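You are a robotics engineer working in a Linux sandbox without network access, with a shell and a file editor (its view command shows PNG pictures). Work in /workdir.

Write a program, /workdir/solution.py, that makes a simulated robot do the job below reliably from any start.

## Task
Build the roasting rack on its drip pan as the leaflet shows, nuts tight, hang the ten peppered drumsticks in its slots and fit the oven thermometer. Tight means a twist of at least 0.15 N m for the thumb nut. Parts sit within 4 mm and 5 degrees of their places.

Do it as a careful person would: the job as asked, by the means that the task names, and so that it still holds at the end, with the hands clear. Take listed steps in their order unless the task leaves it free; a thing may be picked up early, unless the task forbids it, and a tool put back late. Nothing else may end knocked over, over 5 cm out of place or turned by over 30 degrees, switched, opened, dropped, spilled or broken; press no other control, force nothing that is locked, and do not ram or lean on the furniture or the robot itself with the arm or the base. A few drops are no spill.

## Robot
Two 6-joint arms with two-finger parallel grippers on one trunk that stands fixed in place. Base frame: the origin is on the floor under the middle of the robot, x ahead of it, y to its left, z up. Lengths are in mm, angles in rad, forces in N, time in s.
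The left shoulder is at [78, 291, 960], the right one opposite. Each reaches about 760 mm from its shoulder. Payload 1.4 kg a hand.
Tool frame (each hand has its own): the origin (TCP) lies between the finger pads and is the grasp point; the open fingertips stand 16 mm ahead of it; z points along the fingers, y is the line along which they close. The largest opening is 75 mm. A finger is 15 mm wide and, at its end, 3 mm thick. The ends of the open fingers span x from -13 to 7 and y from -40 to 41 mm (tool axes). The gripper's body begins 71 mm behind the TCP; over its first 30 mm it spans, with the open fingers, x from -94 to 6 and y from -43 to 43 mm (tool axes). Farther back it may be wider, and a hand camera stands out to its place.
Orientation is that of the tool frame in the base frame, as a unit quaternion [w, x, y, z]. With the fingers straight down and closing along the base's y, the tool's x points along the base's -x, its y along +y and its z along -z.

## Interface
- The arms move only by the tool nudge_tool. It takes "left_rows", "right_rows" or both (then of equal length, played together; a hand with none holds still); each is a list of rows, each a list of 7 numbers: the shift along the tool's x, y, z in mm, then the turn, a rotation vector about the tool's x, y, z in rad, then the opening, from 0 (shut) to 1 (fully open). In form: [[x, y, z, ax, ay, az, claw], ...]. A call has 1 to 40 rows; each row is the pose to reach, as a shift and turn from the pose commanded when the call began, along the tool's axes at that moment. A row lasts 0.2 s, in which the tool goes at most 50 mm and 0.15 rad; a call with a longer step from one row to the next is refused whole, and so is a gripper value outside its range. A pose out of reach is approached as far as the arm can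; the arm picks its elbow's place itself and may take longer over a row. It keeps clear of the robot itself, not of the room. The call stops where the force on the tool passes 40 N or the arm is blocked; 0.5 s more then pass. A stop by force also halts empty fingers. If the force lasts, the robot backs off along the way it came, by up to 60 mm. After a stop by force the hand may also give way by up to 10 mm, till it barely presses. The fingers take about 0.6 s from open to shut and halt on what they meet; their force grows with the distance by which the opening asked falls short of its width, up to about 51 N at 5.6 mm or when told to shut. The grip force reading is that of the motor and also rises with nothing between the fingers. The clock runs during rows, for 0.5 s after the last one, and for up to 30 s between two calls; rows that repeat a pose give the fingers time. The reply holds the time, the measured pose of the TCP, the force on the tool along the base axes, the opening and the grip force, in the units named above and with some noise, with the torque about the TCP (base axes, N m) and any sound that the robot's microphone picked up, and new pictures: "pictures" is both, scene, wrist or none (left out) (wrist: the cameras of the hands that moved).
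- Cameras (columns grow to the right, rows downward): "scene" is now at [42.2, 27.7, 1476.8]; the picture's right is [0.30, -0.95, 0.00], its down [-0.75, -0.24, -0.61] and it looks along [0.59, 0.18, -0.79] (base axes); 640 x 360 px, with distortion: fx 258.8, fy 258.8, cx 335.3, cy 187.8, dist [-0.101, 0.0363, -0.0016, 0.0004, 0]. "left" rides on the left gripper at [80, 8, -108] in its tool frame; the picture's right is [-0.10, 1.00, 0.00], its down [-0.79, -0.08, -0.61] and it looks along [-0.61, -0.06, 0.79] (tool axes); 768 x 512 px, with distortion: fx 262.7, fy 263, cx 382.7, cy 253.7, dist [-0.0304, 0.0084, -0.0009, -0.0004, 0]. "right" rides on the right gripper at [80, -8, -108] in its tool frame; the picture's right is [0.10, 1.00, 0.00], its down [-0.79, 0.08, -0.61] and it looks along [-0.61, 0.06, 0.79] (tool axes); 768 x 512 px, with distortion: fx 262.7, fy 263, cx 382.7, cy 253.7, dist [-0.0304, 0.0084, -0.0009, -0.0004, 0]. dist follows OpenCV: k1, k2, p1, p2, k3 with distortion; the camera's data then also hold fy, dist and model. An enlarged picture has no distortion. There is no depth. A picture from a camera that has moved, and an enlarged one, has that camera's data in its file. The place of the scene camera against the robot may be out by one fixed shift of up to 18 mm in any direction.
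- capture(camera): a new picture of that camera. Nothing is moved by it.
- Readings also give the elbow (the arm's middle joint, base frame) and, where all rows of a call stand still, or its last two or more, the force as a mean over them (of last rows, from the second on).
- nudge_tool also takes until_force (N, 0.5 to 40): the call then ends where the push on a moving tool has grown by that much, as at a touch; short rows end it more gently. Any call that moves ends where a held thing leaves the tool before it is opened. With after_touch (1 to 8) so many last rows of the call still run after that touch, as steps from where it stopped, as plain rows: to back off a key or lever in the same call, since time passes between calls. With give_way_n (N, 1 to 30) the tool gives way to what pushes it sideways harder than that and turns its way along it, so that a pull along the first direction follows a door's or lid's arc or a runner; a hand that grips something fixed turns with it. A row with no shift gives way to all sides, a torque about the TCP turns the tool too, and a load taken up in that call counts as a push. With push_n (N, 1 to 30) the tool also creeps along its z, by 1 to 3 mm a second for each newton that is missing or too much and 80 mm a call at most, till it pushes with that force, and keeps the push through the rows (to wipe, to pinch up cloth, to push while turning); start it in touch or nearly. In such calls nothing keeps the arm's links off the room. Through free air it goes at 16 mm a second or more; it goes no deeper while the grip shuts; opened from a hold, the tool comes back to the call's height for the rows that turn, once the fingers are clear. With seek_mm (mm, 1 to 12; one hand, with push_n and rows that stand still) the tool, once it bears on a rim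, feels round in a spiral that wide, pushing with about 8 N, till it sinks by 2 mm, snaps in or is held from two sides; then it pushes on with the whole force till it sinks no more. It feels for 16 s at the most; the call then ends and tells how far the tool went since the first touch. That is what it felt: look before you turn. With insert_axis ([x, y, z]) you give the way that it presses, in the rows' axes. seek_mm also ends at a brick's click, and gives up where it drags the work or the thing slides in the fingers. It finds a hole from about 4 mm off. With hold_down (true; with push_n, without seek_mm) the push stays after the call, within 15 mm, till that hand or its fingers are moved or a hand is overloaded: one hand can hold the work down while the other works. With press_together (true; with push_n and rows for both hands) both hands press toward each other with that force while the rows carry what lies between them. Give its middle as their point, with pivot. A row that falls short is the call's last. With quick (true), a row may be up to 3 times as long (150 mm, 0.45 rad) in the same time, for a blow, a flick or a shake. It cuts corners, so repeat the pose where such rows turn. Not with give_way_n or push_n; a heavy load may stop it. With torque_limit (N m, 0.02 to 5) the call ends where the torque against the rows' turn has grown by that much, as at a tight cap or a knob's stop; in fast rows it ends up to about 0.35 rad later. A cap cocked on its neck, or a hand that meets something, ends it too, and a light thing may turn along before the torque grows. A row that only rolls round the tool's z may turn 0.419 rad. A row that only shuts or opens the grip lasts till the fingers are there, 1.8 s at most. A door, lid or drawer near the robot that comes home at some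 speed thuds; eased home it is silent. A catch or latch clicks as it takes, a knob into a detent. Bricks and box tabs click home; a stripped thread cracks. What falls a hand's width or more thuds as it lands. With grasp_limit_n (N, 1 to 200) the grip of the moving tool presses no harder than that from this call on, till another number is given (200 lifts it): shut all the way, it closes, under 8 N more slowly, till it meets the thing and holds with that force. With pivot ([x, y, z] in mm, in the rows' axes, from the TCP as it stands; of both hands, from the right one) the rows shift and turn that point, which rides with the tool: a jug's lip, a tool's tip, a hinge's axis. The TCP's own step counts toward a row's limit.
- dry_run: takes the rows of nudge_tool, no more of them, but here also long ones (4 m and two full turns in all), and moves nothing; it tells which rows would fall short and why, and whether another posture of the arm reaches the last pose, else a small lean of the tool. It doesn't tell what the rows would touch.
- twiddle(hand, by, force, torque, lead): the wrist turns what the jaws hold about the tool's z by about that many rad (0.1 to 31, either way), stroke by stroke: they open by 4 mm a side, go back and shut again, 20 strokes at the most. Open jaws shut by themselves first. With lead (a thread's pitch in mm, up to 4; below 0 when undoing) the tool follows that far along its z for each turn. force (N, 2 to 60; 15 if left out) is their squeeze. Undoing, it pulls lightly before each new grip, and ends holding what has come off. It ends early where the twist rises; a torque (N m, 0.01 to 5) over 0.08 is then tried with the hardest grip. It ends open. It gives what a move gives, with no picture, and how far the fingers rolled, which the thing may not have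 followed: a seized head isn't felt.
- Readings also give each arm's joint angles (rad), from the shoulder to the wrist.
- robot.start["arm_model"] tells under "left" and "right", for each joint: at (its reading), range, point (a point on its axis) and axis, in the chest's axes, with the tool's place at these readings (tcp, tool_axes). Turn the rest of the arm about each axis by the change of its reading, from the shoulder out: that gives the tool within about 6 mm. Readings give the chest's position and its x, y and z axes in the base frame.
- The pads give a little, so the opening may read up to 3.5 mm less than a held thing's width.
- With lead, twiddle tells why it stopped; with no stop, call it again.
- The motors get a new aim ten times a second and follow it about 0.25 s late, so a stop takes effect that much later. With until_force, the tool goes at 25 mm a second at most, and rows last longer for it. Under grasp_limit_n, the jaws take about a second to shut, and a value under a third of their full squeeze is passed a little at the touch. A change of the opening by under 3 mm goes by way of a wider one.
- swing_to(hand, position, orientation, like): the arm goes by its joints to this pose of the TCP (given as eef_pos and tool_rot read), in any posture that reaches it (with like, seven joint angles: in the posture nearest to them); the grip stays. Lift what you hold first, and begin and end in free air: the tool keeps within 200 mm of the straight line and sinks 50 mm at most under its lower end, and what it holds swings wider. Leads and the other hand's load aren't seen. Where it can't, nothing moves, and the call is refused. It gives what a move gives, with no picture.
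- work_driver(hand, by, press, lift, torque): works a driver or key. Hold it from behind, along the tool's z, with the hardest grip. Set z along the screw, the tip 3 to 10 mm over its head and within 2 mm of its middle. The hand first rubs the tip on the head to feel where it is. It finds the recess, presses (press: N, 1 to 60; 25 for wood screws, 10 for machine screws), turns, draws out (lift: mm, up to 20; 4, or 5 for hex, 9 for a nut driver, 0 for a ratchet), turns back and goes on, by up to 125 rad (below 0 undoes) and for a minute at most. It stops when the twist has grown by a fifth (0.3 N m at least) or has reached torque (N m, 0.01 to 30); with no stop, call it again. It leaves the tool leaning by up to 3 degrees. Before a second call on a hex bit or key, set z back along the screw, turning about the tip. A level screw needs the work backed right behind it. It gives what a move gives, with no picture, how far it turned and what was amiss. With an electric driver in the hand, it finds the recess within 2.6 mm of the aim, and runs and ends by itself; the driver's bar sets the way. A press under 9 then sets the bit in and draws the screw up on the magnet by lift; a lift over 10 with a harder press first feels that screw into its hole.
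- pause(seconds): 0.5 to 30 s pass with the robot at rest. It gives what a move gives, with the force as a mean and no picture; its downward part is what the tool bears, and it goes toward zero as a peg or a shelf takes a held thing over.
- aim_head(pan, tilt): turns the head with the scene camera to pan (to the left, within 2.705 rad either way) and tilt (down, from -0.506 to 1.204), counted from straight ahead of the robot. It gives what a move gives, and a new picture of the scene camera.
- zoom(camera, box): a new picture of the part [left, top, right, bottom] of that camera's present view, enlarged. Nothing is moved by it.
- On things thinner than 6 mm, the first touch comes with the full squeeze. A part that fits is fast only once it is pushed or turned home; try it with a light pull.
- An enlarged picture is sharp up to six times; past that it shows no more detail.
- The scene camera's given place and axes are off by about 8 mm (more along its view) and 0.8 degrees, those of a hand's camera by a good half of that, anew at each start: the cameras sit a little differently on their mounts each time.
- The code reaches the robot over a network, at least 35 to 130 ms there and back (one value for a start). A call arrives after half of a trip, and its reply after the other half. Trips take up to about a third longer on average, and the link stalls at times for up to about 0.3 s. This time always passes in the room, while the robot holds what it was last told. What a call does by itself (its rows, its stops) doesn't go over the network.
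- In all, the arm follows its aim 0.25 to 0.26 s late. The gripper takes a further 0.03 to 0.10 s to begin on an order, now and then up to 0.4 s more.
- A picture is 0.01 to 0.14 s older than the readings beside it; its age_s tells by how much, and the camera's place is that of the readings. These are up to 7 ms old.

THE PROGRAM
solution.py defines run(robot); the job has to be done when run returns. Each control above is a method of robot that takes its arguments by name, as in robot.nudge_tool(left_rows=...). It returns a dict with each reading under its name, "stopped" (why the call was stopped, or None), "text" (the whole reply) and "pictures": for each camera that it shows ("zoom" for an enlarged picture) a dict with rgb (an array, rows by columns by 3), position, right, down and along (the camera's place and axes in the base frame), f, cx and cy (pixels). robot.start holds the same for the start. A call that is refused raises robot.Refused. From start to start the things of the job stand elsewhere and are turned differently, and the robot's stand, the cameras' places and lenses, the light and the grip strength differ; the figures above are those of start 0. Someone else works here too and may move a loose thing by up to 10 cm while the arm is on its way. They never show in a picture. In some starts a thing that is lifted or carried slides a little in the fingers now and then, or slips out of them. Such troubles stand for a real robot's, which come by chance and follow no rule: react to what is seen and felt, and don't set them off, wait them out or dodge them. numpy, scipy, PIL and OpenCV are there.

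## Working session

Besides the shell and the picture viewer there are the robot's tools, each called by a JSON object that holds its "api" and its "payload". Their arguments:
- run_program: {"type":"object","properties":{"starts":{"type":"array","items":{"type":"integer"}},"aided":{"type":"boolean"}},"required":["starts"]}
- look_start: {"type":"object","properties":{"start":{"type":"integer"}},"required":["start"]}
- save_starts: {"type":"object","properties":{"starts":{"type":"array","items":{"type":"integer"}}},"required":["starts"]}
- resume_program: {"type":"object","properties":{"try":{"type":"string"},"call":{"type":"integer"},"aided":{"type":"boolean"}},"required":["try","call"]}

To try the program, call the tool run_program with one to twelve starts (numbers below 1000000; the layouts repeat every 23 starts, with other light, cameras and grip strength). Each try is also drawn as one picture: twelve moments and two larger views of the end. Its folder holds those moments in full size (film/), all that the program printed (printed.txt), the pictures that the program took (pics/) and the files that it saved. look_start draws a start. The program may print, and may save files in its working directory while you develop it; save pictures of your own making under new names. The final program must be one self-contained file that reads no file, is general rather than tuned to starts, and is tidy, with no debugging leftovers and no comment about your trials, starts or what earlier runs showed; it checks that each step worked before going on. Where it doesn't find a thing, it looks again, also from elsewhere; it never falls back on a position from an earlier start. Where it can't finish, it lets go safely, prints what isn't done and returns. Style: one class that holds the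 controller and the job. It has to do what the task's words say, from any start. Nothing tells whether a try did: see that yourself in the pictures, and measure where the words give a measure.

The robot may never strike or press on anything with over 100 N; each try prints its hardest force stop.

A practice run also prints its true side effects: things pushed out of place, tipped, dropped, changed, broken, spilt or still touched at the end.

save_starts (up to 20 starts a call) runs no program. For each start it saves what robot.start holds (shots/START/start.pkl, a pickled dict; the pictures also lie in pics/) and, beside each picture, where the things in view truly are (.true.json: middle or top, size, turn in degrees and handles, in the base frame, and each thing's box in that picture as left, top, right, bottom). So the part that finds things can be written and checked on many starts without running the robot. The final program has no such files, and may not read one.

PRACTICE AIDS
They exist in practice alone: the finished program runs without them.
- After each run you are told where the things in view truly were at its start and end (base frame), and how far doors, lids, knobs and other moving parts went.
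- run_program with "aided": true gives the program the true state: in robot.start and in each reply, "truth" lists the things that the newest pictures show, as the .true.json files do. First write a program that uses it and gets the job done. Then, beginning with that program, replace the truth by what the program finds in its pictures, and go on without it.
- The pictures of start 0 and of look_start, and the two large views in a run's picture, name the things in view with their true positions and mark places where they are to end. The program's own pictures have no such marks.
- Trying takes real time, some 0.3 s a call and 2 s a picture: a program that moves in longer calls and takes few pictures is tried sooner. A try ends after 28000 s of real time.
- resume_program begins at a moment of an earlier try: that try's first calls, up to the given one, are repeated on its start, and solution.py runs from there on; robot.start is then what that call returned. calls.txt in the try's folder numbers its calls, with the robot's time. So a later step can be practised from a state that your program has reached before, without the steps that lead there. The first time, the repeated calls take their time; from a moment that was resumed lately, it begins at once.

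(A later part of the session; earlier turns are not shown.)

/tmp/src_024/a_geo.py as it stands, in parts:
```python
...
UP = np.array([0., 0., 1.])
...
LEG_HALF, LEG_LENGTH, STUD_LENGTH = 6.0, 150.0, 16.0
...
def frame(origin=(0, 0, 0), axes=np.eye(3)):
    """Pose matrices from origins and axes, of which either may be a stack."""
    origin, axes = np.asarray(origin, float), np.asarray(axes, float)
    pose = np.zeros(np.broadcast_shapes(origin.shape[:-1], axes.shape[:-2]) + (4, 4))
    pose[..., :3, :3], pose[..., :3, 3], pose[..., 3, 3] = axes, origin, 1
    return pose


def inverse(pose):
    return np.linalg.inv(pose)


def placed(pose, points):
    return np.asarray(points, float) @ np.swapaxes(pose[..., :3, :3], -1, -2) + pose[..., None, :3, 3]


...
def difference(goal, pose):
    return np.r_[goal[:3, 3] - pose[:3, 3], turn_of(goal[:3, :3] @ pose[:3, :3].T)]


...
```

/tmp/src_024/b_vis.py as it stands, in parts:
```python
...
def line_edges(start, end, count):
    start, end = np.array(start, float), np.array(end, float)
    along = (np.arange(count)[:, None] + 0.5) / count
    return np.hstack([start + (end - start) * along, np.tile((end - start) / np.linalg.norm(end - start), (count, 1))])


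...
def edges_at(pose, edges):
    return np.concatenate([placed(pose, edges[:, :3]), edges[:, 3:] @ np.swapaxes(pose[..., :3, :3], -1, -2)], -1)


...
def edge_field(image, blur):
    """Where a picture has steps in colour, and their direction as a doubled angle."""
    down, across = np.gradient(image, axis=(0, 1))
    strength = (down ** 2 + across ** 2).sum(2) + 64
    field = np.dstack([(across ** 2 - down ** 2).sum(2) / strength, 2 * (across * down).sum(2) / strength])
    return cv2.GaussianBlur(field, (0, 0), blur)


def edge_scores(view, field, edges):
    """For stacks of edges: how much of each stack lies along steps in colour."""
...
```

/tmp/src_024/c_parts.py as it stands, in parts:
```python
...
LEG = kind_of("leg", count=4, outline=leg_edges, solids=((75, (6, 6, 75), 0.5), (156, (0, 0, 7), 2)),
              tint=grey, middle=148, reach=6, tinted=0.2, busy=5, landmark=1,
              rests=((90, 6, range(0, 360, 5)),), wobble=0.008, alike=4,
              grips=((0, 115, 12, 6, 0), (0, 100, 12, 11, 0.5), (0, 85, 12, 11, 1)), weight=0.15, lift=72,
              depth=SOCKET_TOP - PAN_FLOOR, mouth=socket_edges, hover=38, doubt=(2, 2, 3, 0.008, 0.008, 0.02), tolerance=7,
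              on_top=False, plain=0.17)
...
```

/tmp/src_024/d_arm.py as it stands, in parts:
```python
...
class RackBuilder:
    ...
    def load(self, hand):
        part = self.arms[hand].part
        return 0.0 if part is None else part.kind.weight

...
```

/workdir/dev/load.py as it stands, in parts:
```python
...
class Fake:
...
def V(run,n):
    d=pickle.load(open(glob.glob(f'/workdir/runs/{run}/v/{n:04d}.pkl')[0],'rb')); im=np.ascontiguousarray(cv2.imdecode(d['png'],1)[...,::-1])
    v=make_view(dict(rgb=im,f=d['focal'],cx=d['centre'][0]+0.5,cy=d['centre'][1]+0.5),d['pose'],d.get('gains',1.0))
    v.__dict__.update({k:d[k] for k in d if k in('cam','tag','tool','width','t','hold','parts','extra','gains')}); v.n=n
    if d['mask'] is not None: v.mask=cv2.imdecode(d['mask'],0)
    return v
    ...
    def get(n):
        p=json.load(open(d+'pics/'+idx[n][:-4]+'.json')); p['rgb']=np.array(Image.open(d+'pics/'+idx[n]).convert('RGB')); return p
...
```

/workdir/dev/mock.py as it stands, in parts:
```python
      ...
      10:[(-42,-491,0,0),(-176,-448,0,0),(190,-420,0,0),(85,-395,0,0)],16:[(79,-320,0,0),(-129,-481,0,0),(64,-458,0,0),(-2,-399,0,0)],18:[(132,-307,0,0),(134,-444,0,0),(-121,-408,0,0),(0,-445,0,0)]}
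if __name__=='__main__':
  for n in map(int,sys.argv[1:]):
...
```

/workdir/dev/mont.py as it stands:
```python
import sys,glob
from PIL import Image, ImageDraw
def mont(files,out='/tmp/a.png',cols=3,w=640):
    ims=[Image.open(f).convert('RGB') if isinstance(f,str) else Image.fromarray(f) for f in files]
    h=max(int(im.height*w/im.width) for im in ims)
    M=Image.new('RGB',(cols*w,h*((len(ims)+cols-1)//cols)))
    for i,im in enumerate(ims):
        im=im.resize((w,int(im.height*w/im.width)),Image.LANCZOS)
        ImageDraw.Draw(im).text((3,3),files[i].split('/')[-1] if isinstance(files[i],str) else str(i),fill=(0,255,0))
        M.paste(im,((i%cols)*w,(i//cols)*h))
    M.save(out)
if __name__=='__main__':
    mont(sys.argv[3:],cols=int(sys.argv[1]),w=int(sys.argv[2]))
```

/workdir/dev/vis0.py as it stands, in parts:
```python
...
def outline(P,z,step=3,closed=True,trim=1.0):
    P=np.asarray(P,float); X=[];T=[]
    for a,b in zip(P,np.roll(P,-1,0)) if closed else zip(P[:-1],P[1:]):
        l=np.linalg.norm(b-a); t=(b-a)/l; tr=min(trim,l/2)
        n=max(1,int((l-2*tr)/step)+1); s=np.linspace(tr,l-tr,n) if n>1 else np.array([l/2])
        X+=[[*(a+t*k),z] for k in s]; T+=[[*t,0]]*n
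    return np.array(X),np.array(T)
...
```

```bash
cd /workdir/runs; for d in 024_*; do echo "== $d $(head -1 $d/log.txt)"; grep -E "RECOVER|PAN|drawn" $d/log.txt | cut -c1-200 | head -12; done
```

```text
== 024_start207 [0 0s] layout 0
[262 476s] RECOVER <run_path>.Trouble: a plate sits 4.4 mm off its place ['insist', 'fit', 'fit', 'fit_plate', 'confirm']
[333 590s] RECOVER <run_path>.Trouble: a drumstick sits 4.4 mm off its place ['insist', 'fit', 'fit', 'hang_drumstick', 'confirm']
[405 726s] RECOVER <run_path>.Trouble: a drumstick sits 3.0 mm off its place ['insist', 'fit', 'fit', 'hang_drumstick', 'confirm']
[461 830s]   drawn to [ 65.3 231.3 768.4] t93 y-88
[595 1071s] RECOVER <run_path>.Trouble: a drumstick is no longer where it was ['insist', 'fit', 'fit', 'hang_drumstick', 'bring', 'reach_for', 'reach_for', 'close_look', 'close_look']
[617 1095s] RECOVER <run_path>.Trouble: a drumstick is no longer where it was ['insist', 'fit', 'fit', 'hang_drumstick', 'bring', 'reach_for', 'reach_for', 'close_look', 'close_look']
== 024_start212 [0 0s] layout 5
[554 905s] RECOVER <run_path>.Trouble: the plate does not go over the studs ['insist', 'fit', 'fit', 'fit_plate']
[688 1095s] RECOVER <run_path>.Trouble: a plate sits 4.1 mm off its place ['insist', 'fit', 'fit', 'fit_plate', 'confirm']
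== 024_start214 [0 0s] layout 7
[390 739s] RECOVER <run_path>.Trouble: a drumstick sits 3.0 mm off its place ['insist', 'fit', 'fit', 'hang_drumstick', 'confirm']
[499 938s] RECOVER <run_path>.Trouble: a drumstick sits 3.0 mm off its place ['insist', 'fit', 'fit', 'hang_drumstick', 'confirm']
[526 987s] RECOVER <run_path>.Trouble: a drumstick sits 3.6 mm off its place ['insist', 'fit', 'fit', 'hang_drumstick', 'confirm']
== 024_start215 [0 0s] layout 8
[283 506s] RECOVER <run_path>.Trouble: a drumstick sits 3.6 mm off its place ['insist', 'fit', 'fit', 'hang_drumstick', 'confirm']
[329 593s] RECOVER <run_path>.Trouble: a drumstick sits 3.2 mm off its place ['insist', 'fit', 'fit', 'hang_drumstick', 'confirm']
[362 662s]   drawn to [ 31.2 292.5 767.9] t93 y-88
[471 874s]   drawn to [  13.5 -266.8  768.5] t94 y93
[510 947s] RECOVER <run_path>.Trouble: the right arm was stopped: stopped in row 4 (right hand): the held thing left the tool; the commanded pose is now the measured one ['insist', 'fit', 'fit', 'hang
[527 982s] RECOVER <run_path>.Trouble: the right arm was stopped: stopped in row 4 (right hand): the held thing left the tool; the commanded pose is now the measured one ['insist', 'fit', 'fit', 'hang
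[538 999s] RECOVER <run_path>.Trouble: a drumstick is no longer where it was ['insist', 'fit', 'fit', 'hang_drumstick', 'bring', 'reach_for', 'reach_for', 'close_look', 'close_look']
[569 1041s] RECOVER <run_path>.Trouble: the right arm was stopped: stopped in row 13 (right hand): the held thing left the tool; the commanded pose is now the measured one ['insist', 'fit', 'fit', 'ha
[580 1057s] RECOVER <run_path>.Trouble: a drumstick is no longer where it was ['insist', 'fit', 'fit', 'hang_drumstick', 'bring', 'reach_for', 'reach_for', 'close_look', 'close_look']
== 024_start217 [0 0s] layout 10
[293 521s]   drawn to [ 30.7 292.2 768.3] t93 y-88
[425 767s] RECOVER <run_path>.Trouble: the right arm was stopped: stopped in row 5 (right hand): the held thing left the tool; the commanded pose is now the measured one ['insist', 'fit', 'fit', 'hang
[475 884s] RECOVER <run_path>.Trouble: the fingers shut to 0.0 mm on a thermometer ['insist', 'fit', 'fit', 'push_in', 'bring', 'pick_up', 'pick_up']
[502 941s] RECOVER <run_path>.Trouble: the fingers shut to 0.0 mm on a thermometer ['insist', 'fit', 'fit', 'push_in', 'bring', 'pick_up', 'pick_up']
[521 954s] RECOVER <run_path>.Trouble: no thermometer is within reach ['insist', 'fit', 'fit', 'push_in', 'bring', 'next_move', 'clearing_move']
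[542 1006s] RECOVER <run_path>.Trouble: a thermometer is no longer where it was ['insist', 'fit', 'fit', 'push_in', 'bring', 'reach_for', 'reach_for', 'close_look', 'close_look']
[563 1032s] RECOVER <run_path>.Trouble: no thermometer is within reach ['insist', 'fit', 'fit', 'push_in', 'bring', 'next_move', 'clearing_move']
[584 1056s] RECOVER <run_path>.Trouble: no thermometer is within reach ['insist', 'fit', 'fit', 'push_in', 'bring', 'next_move', 'clearing_move']
[606 1113s] RECOVER <run_path>.Trouble: a thermometer is no longer where it was ['insist', 'fit', 'fit', 'push_in', 'bring', 'reach_for', 'reach_for', 'close_look', 'close_look']
[627 1145s] RECOVER <run_path>.Trouble: no thermometer is within reach ['insist', 'fit', 'fit', 'push_in', 'bring', 'next_move', 'clearing_move']
== 024_start218 [0 0s] layout 11
[58 106s] RECOVER <run_path>.Trouble: a pose is out of the right arm's reach ['insist', 'fit', 'fit', 'push_in', 'mate', 'glide', 'travel']
[359 626s]   drawn to [ 31.1 291.6 767.9] t93 y-88
[497 888s]   drawn to [  12.5 -232.8  768.6] t94 y86
[531 944s] RECOVER <run_path>.Trouble: the right arm was stopped: stopped in row 20 (right hand): the arm was blocked (arm near the robot's body); the commanded pose is now the measured one ['insist',
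[536 984s] RECOVER <run_path>.Trouble: the right arm was stopped: it cannot get there ['insist', 'fit', 'fit', 'push_in', 'bring', 'reach_for', 'reach_for', 'travel', 'follow', 'send']
== 024_start219 [0 0s] layout 12
[283 504s] RECOVER <run_path>.Trouble: a drumstick sits 5.0 mm off its place ['insist', 'fit', 'fit', 'hang_drumstick', 'confirm']
[340 619s]   drawn to [ 14.8 231.2 768. ] t94 y-87
[392 714s] RECOVER <run_path>.Trouble: a drumstick sits 3.2 mm off its place ['insist', 'fit', 'fit', 'hang_drumstick', 'confirm']
[445 815s] RECOVER <run_path>.Trouble: a drumstick sits 4.3 mm off its place ['insist', 'fit', 'fit', 'hang_drumstick', 'confirm']
[536 984s]   drawn to [  13.2 -235.   768.7] t92 y87
[571 1036s] RECOVER <run_path>.Trouble: a drumstick sits 3.1 mm off its place ['insist', 'fit', 'fit', 'hang_drumstick', 'confirm']
== 024_start221 [0 0s] layout 14
[283 515s] RECOVER <run_path>.Trouble: a drumstick sits 2.9 mm off its place ['insist', 'fit', 'fit', 'hang_drumstick', 'confirm']
[328 596s] RECOVER <run_path>.Trouble: a drumstick sits 3.1 mm off its place ['insist', 'fit', 'fit', 'hang_drumstick', 'confirm']
[404 734s] RECOVER <run_path>.Trouble: a drumstick sits 2.8 mm off its place ['insist', 'fit', 'fit', 'hang_drumstick', 'confirm']
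[557 1016s] RECOVER <run_path>.Trouble: a drumstick sits 3.0 mm off its place ['insist', 'fit', 'fit', 'hang_drumstick', 'confirm']
== 024_start222 [0 0s] layout 15
[316 569s]   drawn to [ 13.9 231.4 767.8] t93 y-87
[342 615s] RECOVER <run_path>.Trouble: a drumstick sits 4.6 mm off its place ['insist', 'fit', 'fit', 'hang_drumstick', 'confirm']
[490 887s] RECOVER <run_path>.Trouble: the right arm was stopped: stopped in row 9 (right hand): the held thing left the tool; the commanded pose is now the measured one ['insist', 'fit', 'fit', 'hang
[501 903s] RECOVER <run_path>.Trouble: a drumstick is no longer where it was ['insist', 'fit', 'fit', 'hang_drumstick', 'bring', 'reach_for', 'reach_for', 'close_look', 'close_look']
== 024_start223 [0 0s] layout 16
[104 201s] PAN [-16.8 -14.5] 0.06 total [-16.8 -14.5] 0.06
[104 201s] RECOVER <run_path>.Trouble: the pan has been pushed ['insist', 'fit', 'fit', 'push_in', 'mate', 'check_hold', 'check_hold', 'look', 'look', 'survey']
[137 258s] PAN [-115.9   31. ] 2.01 total [-132.8   16.4] 2.07
[141 261s] PAN [ 99.6 111.7] -1.08 total [-37.4 131.6] 0.99
[170 296s] PAN [-67.9  68.3] -1.50 total [-106.4  198.7] -0.50
[170 296s] RECOVER <run_path>.Trouble: the pan has been pushed ['insist', 'fit', 'fit', 'push_in', 'bring', 'mate', 'check_hold', 'check_hold', 'look', 'look', 'survey']
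[174 302s] PAN [ 78.  -67.2] 2.00 total [-29.  130.9] 1.49
[197 331s] PAN [-2.5 -0.3] 2.93 total [-31.4 130.5] 4.42
[197 331s] RECOVER <run_path>.Trouble: the pan has been pushed ['insist', 'fit', 'fit', 'find', 'overview', 'overview', 'panorama', 'panorama', 'survey']
[223 355s] PAN [-71.6  70.4] -8.20 total [-108.2  195.1] -3.78
[223 355s] RECOVER <run_path>.Trouble: the pan has been pushed ['insist', 'fit', 'fit', 'push_in', 'bring', 'mate', 'check_hold', 'check_hold', 'look', 'look', 'survey']
[293 471s] PAN [6.4 3.2] 2.93 total [-101.6  197.9] -0.85
== 024_start224 [0 0s] layout 17
[265 479s] RECOVER <run_path>.Trouble: a drumstick sits 2.9 mm off its place ['insist', 'fit', 'fit', 'hang_drumstick', 'confirm']
[360 659s] RECOVER <run_path>.Trouble: a drumstick sits 3.8 mm off its place ['insist', 'fit', 'fit', 'hang_drumstick', 'confirm']
[392 723s]   drawn to [ 31.1 291.6 768.2] t93 y-88
[518 955s] RECOVER <run_path>.Trouble: the right arm was stopped: stopped in row 4 (right hand): the held thing left the tool; the commanded pose is now the measured one ['insist', 'fit', 'fit', 'hang
[529 971s] RECOVER <run_path>.Trouble: a drumstick is no longer where it was ['insist', 'fit', 'fit', 'hang_drumstick', 'bring', 'reach_for', 'reach_for', 'close_look', 'close_look']
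[548 994s] RECOVER <run_path>.Trouble: a drumstick is no longer where it was ['insist', 'fit', 'fit', 'hang_drumstick', 'bring', 'reach_for', 'reach_for', 'close_look', 'close_look']
[571 1024s] RECOVER <run_path>.Trouble: a drumstick is no longer where it was ['insist', 'fit', 'fit', 'hang_drumstick', 'bring', 'reach_for', 'reach_for', 'close_look', 'close_look']
[594 1052s] RECOVER <run_path>.Trouble: a drumstick is no longer where it was ['insist', 'fit', 'fit', 'hang_drumstick', 'bring', 'reach_for', 'reach_for', 'close_look', 'close_look']
[623 1098s]   drawn to [   1.9 -233.6  769.1] t95 y77
== 024_start226 [0 0s] layout 19
[100 184s] RECOVER <run_path>.Trouble: a pose is out of the right arm's reach ['insist', 'fit', 'fit', 'push_in', 'mate', 'glide', 'travel']
[359 636s]   drawn to [ 31.4 291.4 768.1] t93 y-88
[388 688s] RECOVER <run_path>.Trouble: a drumstick sits 3.6 mm off its place ['insist', 'fit', 'fit', 'hang_drumstick', 'confirm']
[523 934s]   drawn to [  11.3 -233.   768.2] t94 y86
[556 984s] RECOVER <run_path>.Trouble: a drumstick sits 4.0 mm off its place ['insist', 'fit', 'fit', 'hang_drumstick', 'confirm']
```

```bash
cd /workdir/dev; cat t31.py; python t31.py 024_start223 3 75 76 77 100 108 109
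```

```text
from load import *
run=sys.argv[1]; ims=[]
for a in sys.argv[3:]:
    if ':' in a: run,a=a.split(':')
    im=drawn(V(run,int(a))); k=min(640/im.shape[1],427/im.shape[0]); im=cv2.resize(im,None,fx=k,fy=k,interpolation=cv2.INTER_AREA)
    ims.append(cv2.copyMakeBorder(im,0,427,0,640,0)[:427,:640])
c=int(sys.argv[2])
while len(ims)%c: ims.append(ims[0]*0)
cv2.imwrite('/tmp/a.png',np.vstack([np.hstack(ims[i:i+c]) for i in range(0,len(ims),c)])[...,::-1])Traceback (most recent call last):
  File "/workdir/dev/t31.py", line 5, in <module>
    im=drawn(V(run,int(a))); k=min(640/im.shape[1],427/im.shape[0]); im=cv2.resize(im,None,fx=k,fy=k,interpolation=cv2.INTER_AREA)
             ~^^^^^^^^^^^^
  File "/workdir/dev/load.py", line 20, in V
    d=pickle.load(open(glob.glob(f'/workdir/runs/{run}/v/{n:04d}.pkl')[0],'rb')); im=np.ascontiguousarray(cv2.imdecode(d['png'],1)[...,::-1])
                       ~~~~~~~~~~~~~~~~~~~~~~~~~~~~~~~~~~~~~~~~~~~~~~~^^^
IndexError: list index out of range
```

View /tmp/a.png

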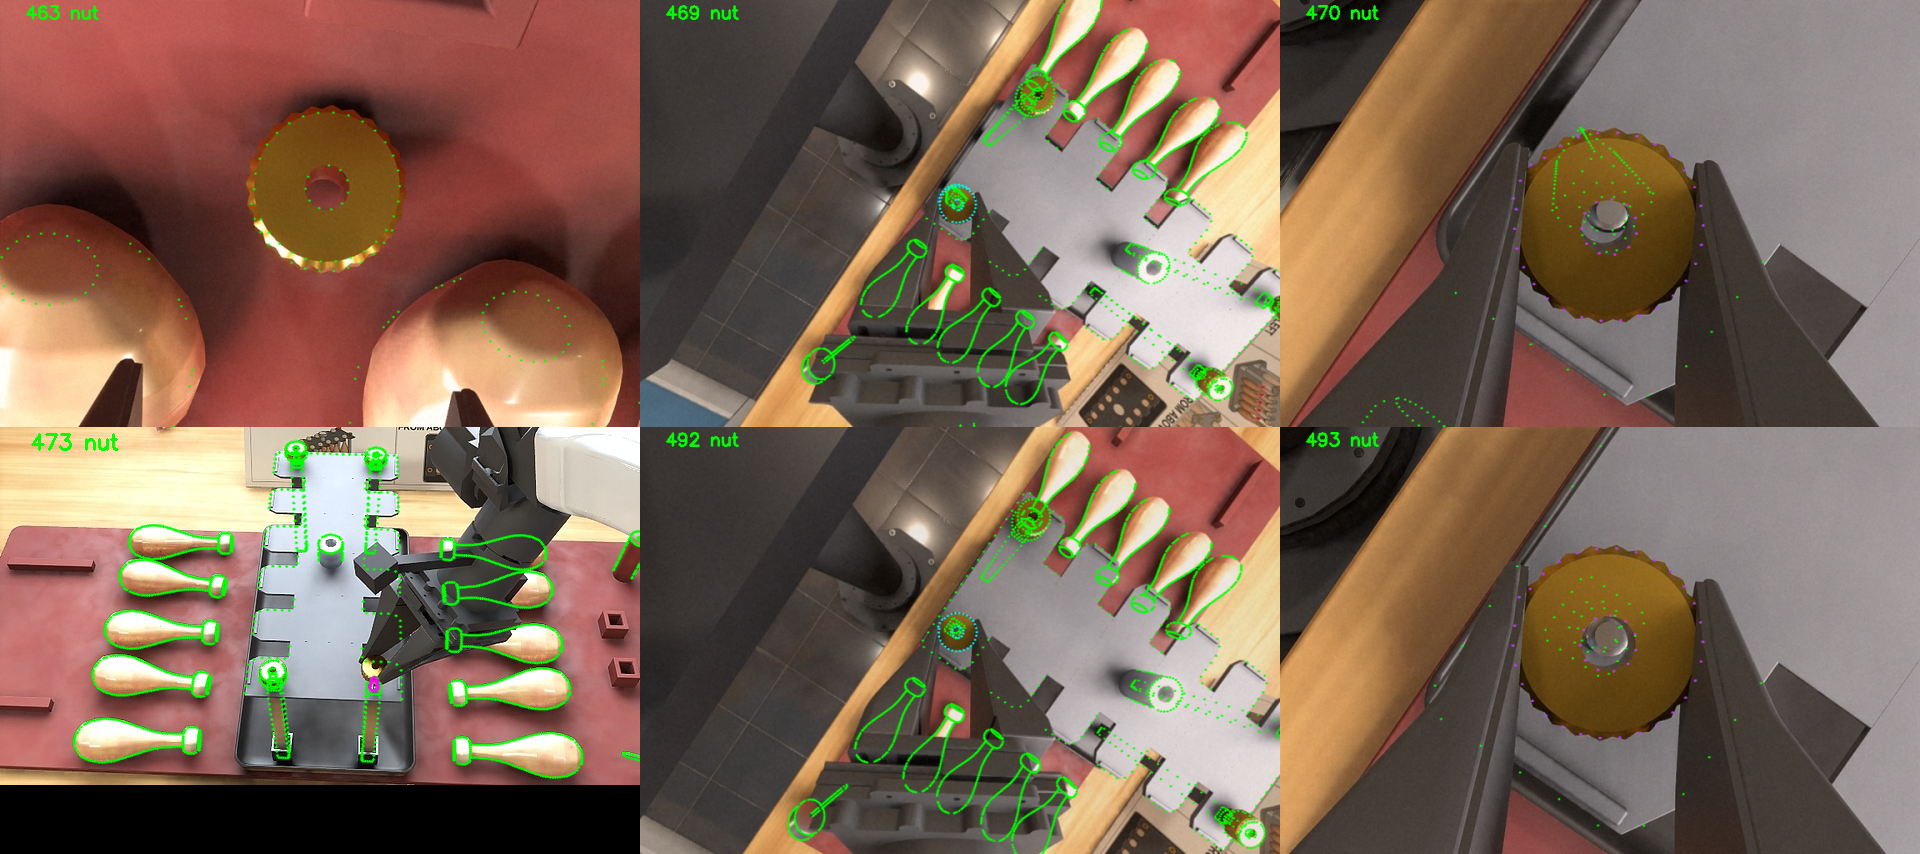

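```bash
cd /workdir/dev; ls ../runs/024_start223/v | tr '\n' ' ' | cut -c1-700; echo; python t31.py 024_start223 3 75 76 77 102 104 108 && echo ok; head -130 ../runs/024_start223/calls.txt | sed -n 72,104p | cut -c1-160
```

```text
0006.pkl 0007.pkl 0016.pkl 0019.pkl 0021.pkl 0023.pkl 0025.pkl 0027.pkl 0031.pkl 0033.pkl 0035.pkl 0037.pkl 0039.pkl 0041.pkl 0044.pkl 0045.pkl 0051.pkl 0052.pkl 0053.pkl 0066.pkl 0067.pkl 0075.pkl 0076.pkl 0077.pkl 0102.pkl 0103.pkl 0104.pkl 0106.pkl 0107.pkl 0108.pkl 0109.pkl 0110.pkl 0111.pkl 0112.pkl 0135.pkl 0136.pkl 0137.pkl 0139.pkl 0140.pkl 0141.pkl 0145.pkl 0146.pkl 0147.pkl 0148.pkl 0157.pkl 0159.pkl 0160.pkl 0161.pkl 0162.pkl 0168.pkl 0169.pkl 0170.pkl 0172.pkl 0173.pkl 0174.pkl 0176.pkl 0177.pkl 0178.pkl 0179.pkl 0180.pkl 0181.pkl 0182.pkl 0194.pkl 0195.pkl 0196.pkl 0197.pkl 0198.pkl 0199.pkl 0200.pkl 0201.pkl 0210.pkl 0212.pkl 0213.pkl 0214.pkl 0215.pkl 0221.pkl 0222.pkl 0223.pk

ok
72 140.1 s nudge_tool
73 142.8 s nudge_tool
74 146.6 s nudge_tool
75 146.6 s capture
76 146.9 s zoom
77 147.5 s zoom
78 149.2 s nudge_tool
79 151.8 s nudge_tool
80 154.3 s nudge_tool
81 156.9 s nudge_tool
82 158.7 s nudge_tool
83 160.3 s nudge_tool
84 163.1 s nudge_tool
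85 165.6 s nudge_tool
86 168.2 s nudge_tool
87 170.0 s nudge_tool
88 171.5 s nudge_tool
89 174.3 s nudge_tool
90 177.3 s nudge_tool
91 180.2 s nudge_tool
92 182.0 s nudge_tool
93 183.4 s nudge_tool
94 185.1 s nudge_tool
95 187.7 s nudge_tool
96 190.5 s nudge_tool
97 193.0 s nudge_tool
98 194.8 s nudge_tool
99 196.2 s nudge_tool
100 197.7 s nudge_tool
101 199.3 s nudge_tool
102 199.3 s capture
103 200.7 s aim_head
104 200.8 s zoom
```

View /tmp/a.png

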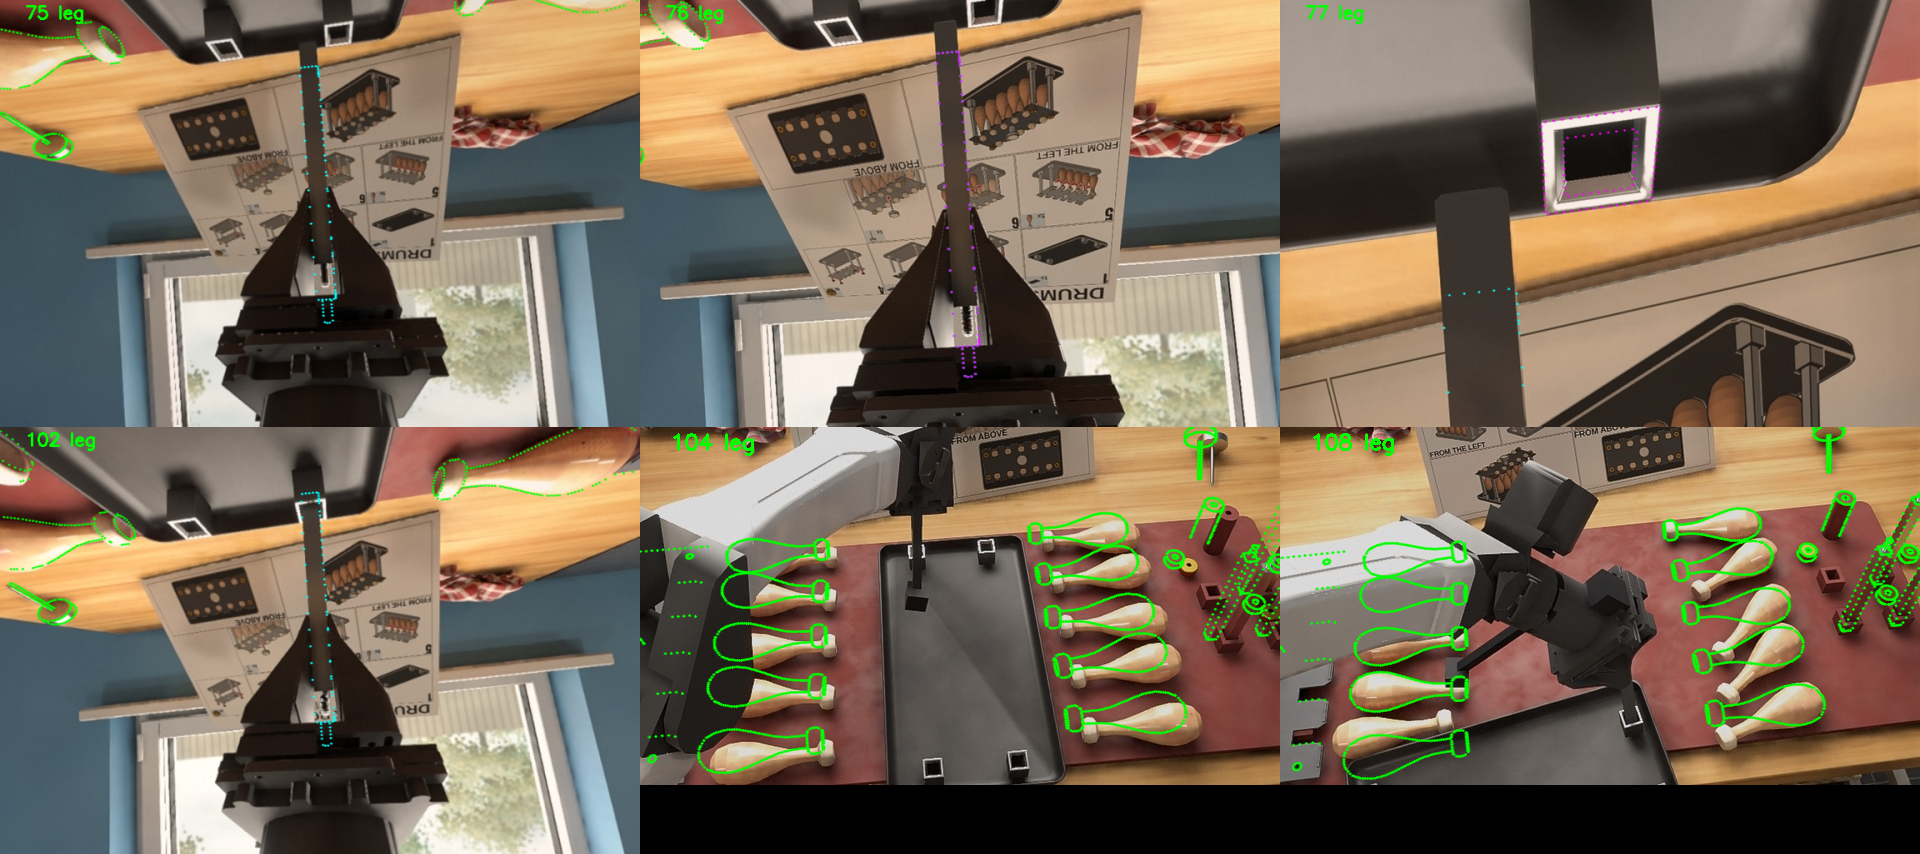

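```bash
cd /workdir/dev; cat load.py; cat ../src/b_vis.py | sed -n 1,200p | grep -n "def \|\"\"\"" ; sed -n '/^def edge_field/,/^def level_search/p' ../src/b_vis.py; ls ../runs | sed 's/_.*//' | uniq -c | tail -12
```

```text
import glob,pickle,sys,json,time
sys.path.insert(0,'/workdir/dev')
from mont import mont
_src=''.join(open(f).read() for f in sorted(glob.glob('/workdir/src/[a-y]_*.py')))
exec(compile(_src,'src','exec'))
np.set_printoptions(precision=2,suppress=True,linewidth=170)
def truth0(s):
    return json.load(open(f'/workdir/shots/{s}/pics/000_scene.true.json'))['things']
def dots(view,X,k=1,col=(0,255,0),im=None,r=6):
    im=cv2.resize(view.image,None,fx=k,fy=k,interpolation=cv2.INTER_CUBIC) if im is None else im
    for u in (project(view,np.asarray(X)[:,:3])+0.5)*k-0.5:
        if np.abs(u).max()<5000: cv2.circle(im,(int(round(u[0]*8)),int(round(u[1]*8))),r,col,-1,cv2.LINE_AA,3)
    return im
class Fake:
    def __init__(s,start): s.start=start; s.next=None
    def __getattr__(s,n):
        if n.startswith('__'): raise AttributeError(n)
        return lambda **k:s.next
def V(run,n):
    d=pickle.load(open(glob.glob(f'/workdir/runs/{run}/v/{n:04d}.pkl')[0],'rb')); im=np.ascontiguousarray(cv2.imdecode(d['png'],1)[...,::-1])
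    v=make_view(dict(rgb=im,f=d['focal'],cx=d['centre'][0]+0.5,cy=d['centre'][1]+0.5),d['pose'],d.get('gains',1.0))
    v.__dict__.update({k:d[k] for k in d if k in('cam','tag','tool','width','t','hold','parts','extra','gains')}); v.n=n
    if d['mask'] is not None: v.mask=cv2.imdecode(d['mask'],0)
    return v
def VS(run,tag=None):
    out=[]
    for f in sorted(glob.glob(f'/workdir/runs/{run}/v/*.pkl')):
        d=pickle.load(open(f,'rb'))
        if tag is None or tag in d['tag']: out.append((int(f[-8:-4]),d['cam'],d['tag'],round(d['focal'])))
    return out
def CP(run,name):
    import base64,zlib
    b=RackBuilder.__new__(RackBuilder); b.__dict__.update(pickle.loads(zlib.decompress(base64.b64decode(open(glob.glob(f'/workdir/runs/{run}/cp_{name}.txt')[0]).read()))))
    for p in getattr(b,'parts',[]): p.kind=globals()[p.kind.upper()]
    return b
def label(v,im=None):
    im=(v.image if im is None else im).copy(); cv2.putText(im,'%d %s'%(v.n,v.tag),(30,22),0,0.7,(0,255,0),2); return im
def outline_on(v,kind,pose,im,col=(0,255,0),k=1):
    return dots(v,edges_at(pose,kind.outline(placed(inverse(pose),[v.pose[:3,3]])[0],2.5)),k,col,im,r=6)
def drawn(v):
    im=v.image.copy()
    for name,p in v.parts: outline_on(v,globals()[name.upper()],p,im)
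    if getattr(v,'hold',None): outline_on(v,globals()[v.hold[0].upper()],v.tool@v.hold[1],im,(0,255,255))
    for name,p in getattr(v,'extra',[]):
        if name.startswith('mouth'):
            k=globals()[name[6:].upper()]; m=shifted(p,k.depth*UP); dots(v,edges_at(m,k.mouth(placed(inverse(m),[v.pose[:3,3]])[0],1.5)),1,(255,0,255),im); continue
        outline_on(v,globals()[name.upper()],p,im,(255,0,255))
    return label(v,im)
def PICS(run):
    import os
    from PIL import Image
    d=f'/workdir/runs/{run}/'; fs=sorted((f for f in os.listdir(d+'pics') if f.endswith('.png') and not f.startswith('000')),key=lambda f:int(f.split('_')[0]))
    calls=[l.split() for l in open(d+'calls.txt') if l.split()[-1] in('aim_head','zoom','capture')]
    assert len(fs)==len(calls),(len(fs),len(calls))
    idx={int(c[0]):f for c,f in zip(calls,fs)}
    def get(n):
        p=json.load(open(d+'pics/'+idx[n][:-4]+'.json')); p['rgb']=np.array(Image.open(d+'pics/'+idx[n]).convert('RGB')); return p
    return idx,get
4:def line_edges(start, end, count):
10:def polygon_edges(corners, z, step):
16:def arc_edges(centre, radius, angles):
21:def ring_edges(centre, radius, count):
25:def rectangle_edges(centre, half, step, rounding=0):
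26:    """The anticlockwise outline of a level rectangle."""
37:def edges_at(pose, edges):
41:def faces(eye, edges):
42:    """For an anticlockwise level outline: where the wall under it faces the eye."""
46:def plate_outline(step):
47:    """The plate's top face, with its middle at the origin."""
55:def camera_pose(picture):
60:def make_view(picture, pose, gains=1.0):
61:    """An undistorted picture with its camera, and a soft copy with these gains on its colours."""
73:def project(view, points):
78:def sample(image, pixels):
85:def in_view(view, pixels, border=3):
91:def project_edges(view, edges):
92:    """The pixels of edges, and unit normals that point to their right as seen in the picture."""
98:def thinned(view, edges):
99:    """The edges in view, without those that crowd together in the picture."""
105:def match_edges(view, edges, reach):
106:    """For each edge, the strongest step in colour within reach of it."""
120:def fit_edges(views, shape, spread, reaches=(6, 3, 2), start=None):
121:    """Finds the parameters at which shape(parameters, view) lies on the edges in the views.
123:    The spread is that of the parameters about zero, as deviations or as a covariance."""
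131:        def misses(at):
148:def redness(view):
149:    """A picture that is light on the mat, and dark on wood, which is more yellow, and on grey."""
153:def finger_edges(opening):
154:    """The outline of both fingers as the hand's camera sees it, in the tool frame."""
161:def edge_field(image, blur):
162:    """Where a picture has steps in colour, and their direction as a doubled angle."""
169:def edge_scores(view, field, edges):
170:    """For stacks of edges: how much of each stack lies along steps in colour."""
179:def level_search(view, image, edges, stages):
180:    """The shift and turn on the level that lay some edges best on the steps in an image.
182:    A stage is: a step in place, a step in angle, how many steps are tried each way in x, y and angle, and a blur."""
191:def cover(mask, view, centres, radii):
192:    """Marks what these balls hide."""
def edge_field(image, blur):
    """Where a picture has steps in colour, and their direction as a doubled angle."""
    down, across = np.gradient(image, axis=(0, 1))
    strength = (down ** 2 + across ** 2).sum(2) + 64
    field = np.dstack([(across ** 2 - down ** 2).sum(2) / strength, 2 * (across * down).sum(2) / strength])
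    return cv2.GaussianBlur(field, (0, 0), blur)


def edge_scores(view, field, edges):
    """For stacks of edges: how much of each stack lies along steps in colour."""
    scores = []
    for part in np.array_split(edges, len(edges) // 2000 + 1):
        pixels, normals = project_edges(view, part)
        doubled = np.stack([normals[..., 0] ** 2 - normals[..., 1] ** 2, 2 * normals[..., 0] * normals[..., 1]], -1)
        scores.append(((sample(field, pixels) * doubled).sum(-1) * in_view(view, pixels)).mean(-1))
    return np.concatenate(scores)


def level_search(view, image, edges, stages):
      1 013
     12 014
      3 015
      3 016
     12 017
     12 018
      1 019
     12 020
      6 021
      8 022
     12 023
     12 024
```

```bash
cd /workdir/dev; sed -n '/^def match_edges/,/^def redness/p' ../src/b_vis.py; cat > t114.py <<'EOF'
from load import *
import re,os
data=[]
for d in sorted(glob.glob('/workdir/runs/02[0-4]_*')):
    run=os.path.basename(d); tag=None
    if not os.path.exists(d+'/log.txt'): continue
    for l in open(d+'/log.txt'):
        m=re.match(r'\[(\d+) \d+s\]\s+hold (\d+) ([\d.]+)',l)
        if m:
            n=int(m.group(1))
            try: a=pickle.load(open(f'{d}/v/{n:04d}.pkl','rb'))
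            except Exception: continue
            if not a.get('hold') or a['hold'][0]!='leg': continue
            k=n-1
            while k>n-8:
                try:
                    b=pickle.load(open(f'{d}/v/{k:04d}.pkl','rb'))
                    if b.get('hold'): break
                except Exception: pass
                k-=1
            data.append((run,n,b['hold'][1],a['hold'][1],l.strip()))
pickle.dump(data,open('/tmp/legholds.pkl','wb')); print(len(data))
for r in data:
    d=difference(r[3],r[2])
    if np.linalg.norm(d[:3])>6: print(r[0],r[4][:110])
EOF
python t114.py
```

```text
def match_edges(view, edges, reach):
    """For each edge, the strongest step in colour within reach of it."""
    reach = np.ceil(reach * view.scale)
    pixels, normals = project_edges(view, edges)
    seen = in_view(view, pixels, reach + 2)
    offsets = np.arange(-reach - 1, reach + 1.01, 0.5)
    across = pixels[:, None] + offsets[:, None] * normals[:, None]
    profile = sum(sample(view.soft, across + k * normals[:, None, ::-1] * [1, -1]) for k in (-1.5, 0, 1.5)) / 3
    steps, offsets = np.linalg.norm(profile[:, 2:] - profile[:, :-2], axis=2), offsets[1:-1]
    best = np.clip(np.argmax(steps * np.exp(-0.5 * (offsets / reach) ** 2), 1), 1, len(offsets) - 2)
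    before, peak, after = (steps[np.arange(len(best)), best + k] for k in (-1, 0, 1))
    offset = offsets[best] + 0.5 * np.clip(0.5 * (before - after) / np.minimum(before - 2 * peak + after, -1e-6), -1, 1)
    return pixels + normals * offset[:, None], normals, seen, seen & (peak > 4) & (np.abs(offset) < reach - 0.5)


def fit_edges(views, shape, spread, reaches=(6, 3, 2), start=None):
    """Finds the parameters at which shape(parameters, view) lies on the edges in the views.

    The spread is that of the parameters about zero, as deviations or as a covariance."""
    spread = np.asarray(spread, float)
    covariance = spread if spread.ndim == 2 else np.diag(spread ** 2)
    prior, probes = np.linalg.inv(covariance), np.diag(np.sqrt(np.diag(covariance)) * 1e-3)
    values = np.zeros(len(prior)) if start is None else np.array(start, float)
    for reach in reaches:
        matches = [match_edges(view, shape(values, view), reach) for view in views]

        def misses(at):
            return np.concatenate([((project(view, shape(at, view)[:, :3]) - pixels) * normals).sum(1)[found] / view.scale
                                   for view, (pixels, normals, _, found) in zip(views, matches)])

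        miss = misses(values)
        slopes = np.array([(misses(values + probe) - miss) / probe.sum() for probe in probes]).T
        step = np.zeros(len(values))
        for width in np.geomspace(reach / 2, max(0.3, reach / 6), 6):
            weights = 1 / (1 + ((miss + slopes @ step) / width) ** 2) / (0.1 + len(miss) / 200)
            information = slopes.T @ (slopes * weights[:, None])
            step = -np.linalg.solve(information + prior, slopes.T @ (weights * miss) + prior @ values)
        values = values + step
    hits = int((np.abs(miss + slopes @ step) < 0.9).sum())
    return Record(values=values, covariance=np.linalg.inv(information + prior), hits=hits,
                  share=hits / max(1, sum(match[2].sum() for match in matches)))


def redness(view):
218
020_start51 [457 768s]   hold 53 0.74 [ 6.   0.5 -4.8] [-1.2  6.2 -1.4] w 11.2 tilt 6.1
020_start53 [53 109s]   hold 36 0.72 [-4.8 -0.3  4.9] [ 0.4 -3.1  0.1] w 11.3 tilt 3.6
020_start55 [121 239s]   hold 34 0.65 [-0.2  0.1  6.4] [-0.  -1.1 -0. ] w 11.0 tilt 0.7
020_start56 [111 210s]   hold 47 0.75 [ 2.4 -1.4 -5.4] [ 0.   2.7 -0.7] w 10.7 tilt 2.9
020_start64 [124 238s]   hold 58 0.77 [0.2 0.  7.9] [ 0.1 -2.1 -0.1] w 11.2 tilt 3.0
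020_start88 [107 216s]   hold 60 0.81 [-1.3  0.7  7.1] [-0.8 -2.9 -0.5] w 11.2 tilt 3.2
023_start112 [254 470s]   hold 42 0.53 [-6.3 -0.4 -9.2] [ 0.1 -5.8  0.1] w 11.2 tilt 6.0
023_start112 [309 578s]   hold 40 0.53 [3.  0.2 7. ] [ 0.  2. -0.] w 11.2 tilt 2.6
023_start128 [120 235s]   hold 48 0.72 [-1.7  0.1  6.2] [-0.7 -2.1 -0.6] w 11.1 tilt 2.4
023_start95 [153 276s]   hold 73 0.88 [ 5.   1.3 32.5] [-0.6 -0.2 -1.5] w 10.9 tilt 0.7
023_start96 [126 352s]   hold 60 0.91 [ 2.1  0.2 15. ] [-0.1 -0.8  0. ] w 11.3 tilt 0.5
024_start207 [102 204s]   hold 55 0.74 [-0.2  0.5  9.4] [-0.2 -3.3  0.4] w 11.2 tilt 3.1
024_start218 [57 106s]   hold 34 0.65 [-5.1  0.8 10.6] [-1.8 -3.6 -1.2] w 11.2 tilt 3.4
024_start223 [109 206s]   hold 41 0.65 [-16.7   2.5  16.5] [ -1.6 -13.3  -1.1] w 11.4 tilt 8.5
024_start223 [261 417s]   hold 66 0.85 [ 5.8 -0.1 -2.3] [-0.1  3.1 -0.3] w 11.2 tilt 2.9
024_start226 [99 184s]   hold 55 0.74 [-1.7  0.4  8.8] [-0.1 -3.9  0.3] w 11.2 tilt 3.8
```

```bash
cd /workdir/dev; cat > t115.py <<'EOF'
from load import *
data=pickle.load(open('/tmp/legholds.pkl','rb'))
def setup(run,n):
    v=V(run,n); near=Record(**{**vars(v),'pose':inverse(v.tool)@v.pose,'mask':None}); return v,near
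def slid(view,hold):
    """profile over slips of foot"""
    eye=view.pose[:3,3]; field=edge_field(view.soft,1.2*view.scale)
    slips=np.arange(-12,42.); 
    side=np.array([line_edges((*c,-60),(*c,30),91) for c in np.array([[1,1],[-1,1],[-1,-1],[1,-1]])*LEG_HALF])
    e=edges_at(hold,side.reshape(-1,6)); 
    ev=edge_scores(view,field,e[:,None]).reshape(4,91).sum(0)/2
    z=side[0,:,2]
    edges=LEG.outline(placed(inverse(hold),[eye])[0],1.5); foot=edges[np.abs(edges[:,2])<0.1]
    cross=edge_scores(view,field,edges_at(hold@frame(-slips[:,None]*UP),foot))
    inside=np.array([ev[(z>-s+1)&(z<-s+13)].mean() for s in slips]); beyond=np.array([ev[(z<-s-3)&(z>-s-15)].mean() for s in slips])
    return slips,inside,beyond,cross
if __name__=='__main__':
  out=[]
  for run,n,before,after,l in data:
    v,near=setup(run,n)
    s,i,b,c=slid(near,after); sc=i-b+c; k=sc.argmax(); k0=np.abs(s)<=3
    out.append((run,n,s[k],sc[k],sc[k0].max()))
    if abs(s[k])>3: print(run,n,s[k],'%.2f (%.2f %.2f %.2f) at0 %.2f'%(sc[k],i[k],b[k],c[k],sc[k0].max()),l[12:80])
  print(np.percentile([o[4] for o in out],[0,5,25,50,75]))
EOF
python t115.py
```

```text
020_start46 74 -8.0 1.00 (1.01 0.15 0.14) at0 0.73 hold 73 0.85 [-2.9 -0.4  1.1] [ 0.3 -0.8  0.1] w 11.2 tilt 0.6
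020_start51 74 4.0 2.18 (1.17 -0.09 0.93) at0 2.06 hold 38 0.73 [-2.  -0.1  0.7] [-0.  -1.5 -0.1] w 11.2 tilt 1.8
020_start51 130 6.0 2.05 (0.78 -0.34 0.93) at0 1.86  hold 37 0.71 [-3.2 -0.4  4.9] [ 0.2 -3.5 -0.1] w 11.2 tilt 3.5
020_start51 184 6.0 2.13 (0.86 -0.36 0.92) at0 1.88  hold 38 0.76 [-2.2  0.   3.6] [-0.1 -1.3  0. ] w 11.2 tilt 1.6
020_start51 267 -9.0 0.81 (0.83 0.18 0.16) at0 0.73  hold 60 0.78 [ 0.1 -0.9  1.1] [ 0.4  0.4 -0.6] w 11.2 tilt 1.6
020_start53 126 -12.0 0.53 (0.69 0.30 0.14) at0 0.43  hold 64 0.73 [ 0.5 -0.7 -1.8] [ 0.1  0.2 -0.3] w 11.2 tilt 0.3
020_start55 96 9.0 2.21 (0.90 -0.36 0.95) at0 1.96 hold 30 0.58 [-2.2  0.   4.2] [ 0.2 -0.8  0.2] w 11.0 tilt 1.0
020_start56 84 -4.0 1.35 (1.32 0.38 0.40) at0 1.32 hold 50 0.79 [ 3.   0.5 -4.3] [-0.3  2.2 -0.1] w 10.9 tilt 2.3
020_start56 111 -8.0 1.44 (1.35 0.29 0.38) at0 1.12  hold 47 0.75 [ 2.4 -1.4 -5.4] [ 0.   2.7 -0.7] w 10.7 tilt 2.9
020_start56 135 -10.0 1.43 (1.36 0.31 0.39) at0 0.93  hold 48 0.75 [ 1.8 -0.4 -2.7] [-0.1  1.9 -0.2] w 10.7 tilt 1.8
020_start56 162 -8.0 1.40 (1.28 0.21 0.33) at0 1.12  hold 51 0.81 [-1.2 -0.2  3.3] [ 0.5 -2.5  0.5] w 10.7 tilt 2.4
020_start58 75 -12.0 0.63 (0.85 0.26 0.03) at0 0.62 hold 8 0.15 [ 1.6 -0.3 -1.8] [-0.   1.7 -0.1] w 11.3 tilt 2.3
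020_start77 212 -12.0 0.42 (0.50 0.17 0.10) at0 0.32  hold 71 0.83 [-0.4  0.5  1.2] [-0.2 -0.5  0.2] w 11.2 tilt 1.0
023_start110 78 -6.0 1.22 (0.99 -0.05 0.18) at0 1.09 hold 67 0.81 [1.5 0.3 0. ] [0.4 1.1 1.1] w 11.2 tilt 1.3
023_start112 106 28.0 0.26 (0.59 0.58 0.25) at0 0.23  hold 52 0.65 [2.9 2.9 0.7] [-1.5  0.4 -0. ] w 11.2 tilt 1.2
023_start112 254 41.0 0.51 (0.95 0.73 0.29) at0 0.07  hold 42 0.53 [-6.3 -0.4 -9.2] [ 0.1 -5.8  0.1] w 11.2 tilt 6.0
023_start112 282 21.0 0.37 (0.69 0.58 0.26) at0 0.26  hold 48 0.65 [1.6 0.1 2.6] [-0.2  2.8  0. ] w 11.2 tilt 2.7
023_start112 331 -12.0 0.43 (0.56 0.47 0.35) at0 0.29  hold 42 0.54 [-1.7 -0.  -2.5] [-0.1 -0.9  0.1] w 11.2 tilt 0.3
023_start113 80 5.0 2.20 (1.15 -0.14 0.92) at0 2.00 hold 36 0.72 [-3.1 -0.6  1.9] [ 0.2 -1.6 -0.3] w 11.3 tilt 1.7
023_start114 84 -8.0 1.27 (0.99 -0.17 0.12) at0 0.99 hold 70 0.81 [ 0.1 -0.4 -0.4] [ 0.3 -0.   0.3] w 11.1 tilt 0.5
023_start114 145 -11.0 0.56 (0.64 0.24 0.16) at0 0.49  hold 60 0.78 [-0.6  0.8  0.7] [-0.1 -0.6  0.2] w 11.1 tilt 1.2
023_start128 71 10.0 1.97 (0.73 -0.31 0.93) at0 1.93 hold 32 0.62 [-2.4 -0.4  1.2] [ 0.4 -0.9  0. ] w 11.5 tilt 0.5
023_start128 95 7.0 2.28 (1.04 -0.33 0.90) at0 2.12 hold 35 0.67 [ 0.1  0.2 -0.2] [-0.1  0.1  0.1] w 11.1 tilt 0.2
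023_start147 125 9.0 2.06 (0.78 -0.35 0.93) at0 1.86  hold 32 0.62 [ 0.  -0.3 -0.4] [ 0.1 -0.7 -0.2] w 11.2 tilt 0.7
023_start94 127 -11.0 0.59 (0.93 0.35 0.01) at0 0.58  hold 55 0.81 [-0.2 -0.2  1.4] [ 0.2 -0.4  0.3] w 11.2 tilt 0.4
023_start96 223 -10.0 0.81 (1.06 0.39 0.14) at0 0.54  hold 72 0.83 [-1.4 -0.3  2.2] [ 0.1 -1.   0. ] w 11.3 tilt 0.8
024_start207 76 -9.0 0.98 (0.94 0.11 0.15) at0 0.71 hold 73 0.85 [-2.8  1.   2.7] [-0.2 -1.2  0.6] w 11.2 tilt 1.0
024_start207 153 -12.0 0.72 (0.91 0.34 0.16) at0 0.50  hold 76 0.87 [-0.2  0.2  2.6] [ 0.1 -0.8  0.3] w 11.2 tilt 0.2
024_start212 209 -12.0 0.60 (0.94 0.33 -0.01) at0 0.45  hold 56 0.82 [-0.4  0.7  0.3] [-0.3 -0.9  0.1] w 11.2 tilt 0.7
024_start214 52 6.0 2.07 (0.90 -0.28 0.88) at0 1.90 hold 38 0.73 [-2.8  0.6 -0.9] [-0.4 -1.   0.1] w 11.2 tilt 1.4
024_start214 105 6.0 1.41 (0.80 -0.36 0.24) at0 1.40  hold 57 0.83 [-3.   0.4  2. ] [-0.2 -1.1 -0. ] w 11.2 tilt 1.4
024_start214 130 -12.0 0.74 (0.82 0.17 0.08) at0 0.44  hold 72 0.84 [-1.8  0.6  0.3] [-0.2 -1.4  0.4] w 11.2 tilt 1.0
024_start215 130 -12.0 0.51 (0.60 0.25 0.15) at0 0.40  hold 67 0.76 [-1.6 -0.2  1.9] [ 0.2 -1.1  0. ] w 11.2 tilt 0.0
024_start218 108 10.0 1.87 (0.73 -0.30 0.85) at0 1.81  hold 54 0.71 [-2.1  0.  -2.3] [0.5 0.1 0.4] w 11.3 tilt 0.5
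024_start221 112 -10.0 1.42 (1.16 -0.12 0.15) at0 1.26  hold 65 0.77 [ 2.9  0.4 -1.7] [-0.1  1.9 -0.2] w 11.2 tilt 2.1
024_start223 76 17.0 1.42 (1.03 0.01 0.40) at0 0.44 hold 53 0.70 [-0.1  0.3  4.1] [ 0.4 -1.1  0.9] w 11.3 tilt 1.4
024_start223 345 -12.0 0.67 (0.91 0.45 0.22) at0 0.67  hold 70 0.83 [ 1.9 -3.7  0.2] [ 0.2  0.4 -0.4] w 11.2 tilt 0.4
024_start224 72 4.0 2.30 (1.23 -0.15 0.93) at0 2.21 hold 37 0.71 [-2.4  0.   1.3] [ 0.1 -1.6  0.1] w 11.2 tilt 1.7
024_start226 127 10.0 1.38 (0.59 -0.41 0.38) at0 1.26  hold 49 0.64 [ 0.8  0.2 -2.1] [-0.2  0.6 -0.1] w 11.2 tilt 0.9
[0.07 0.32 0.75 1.2  1.63]
```

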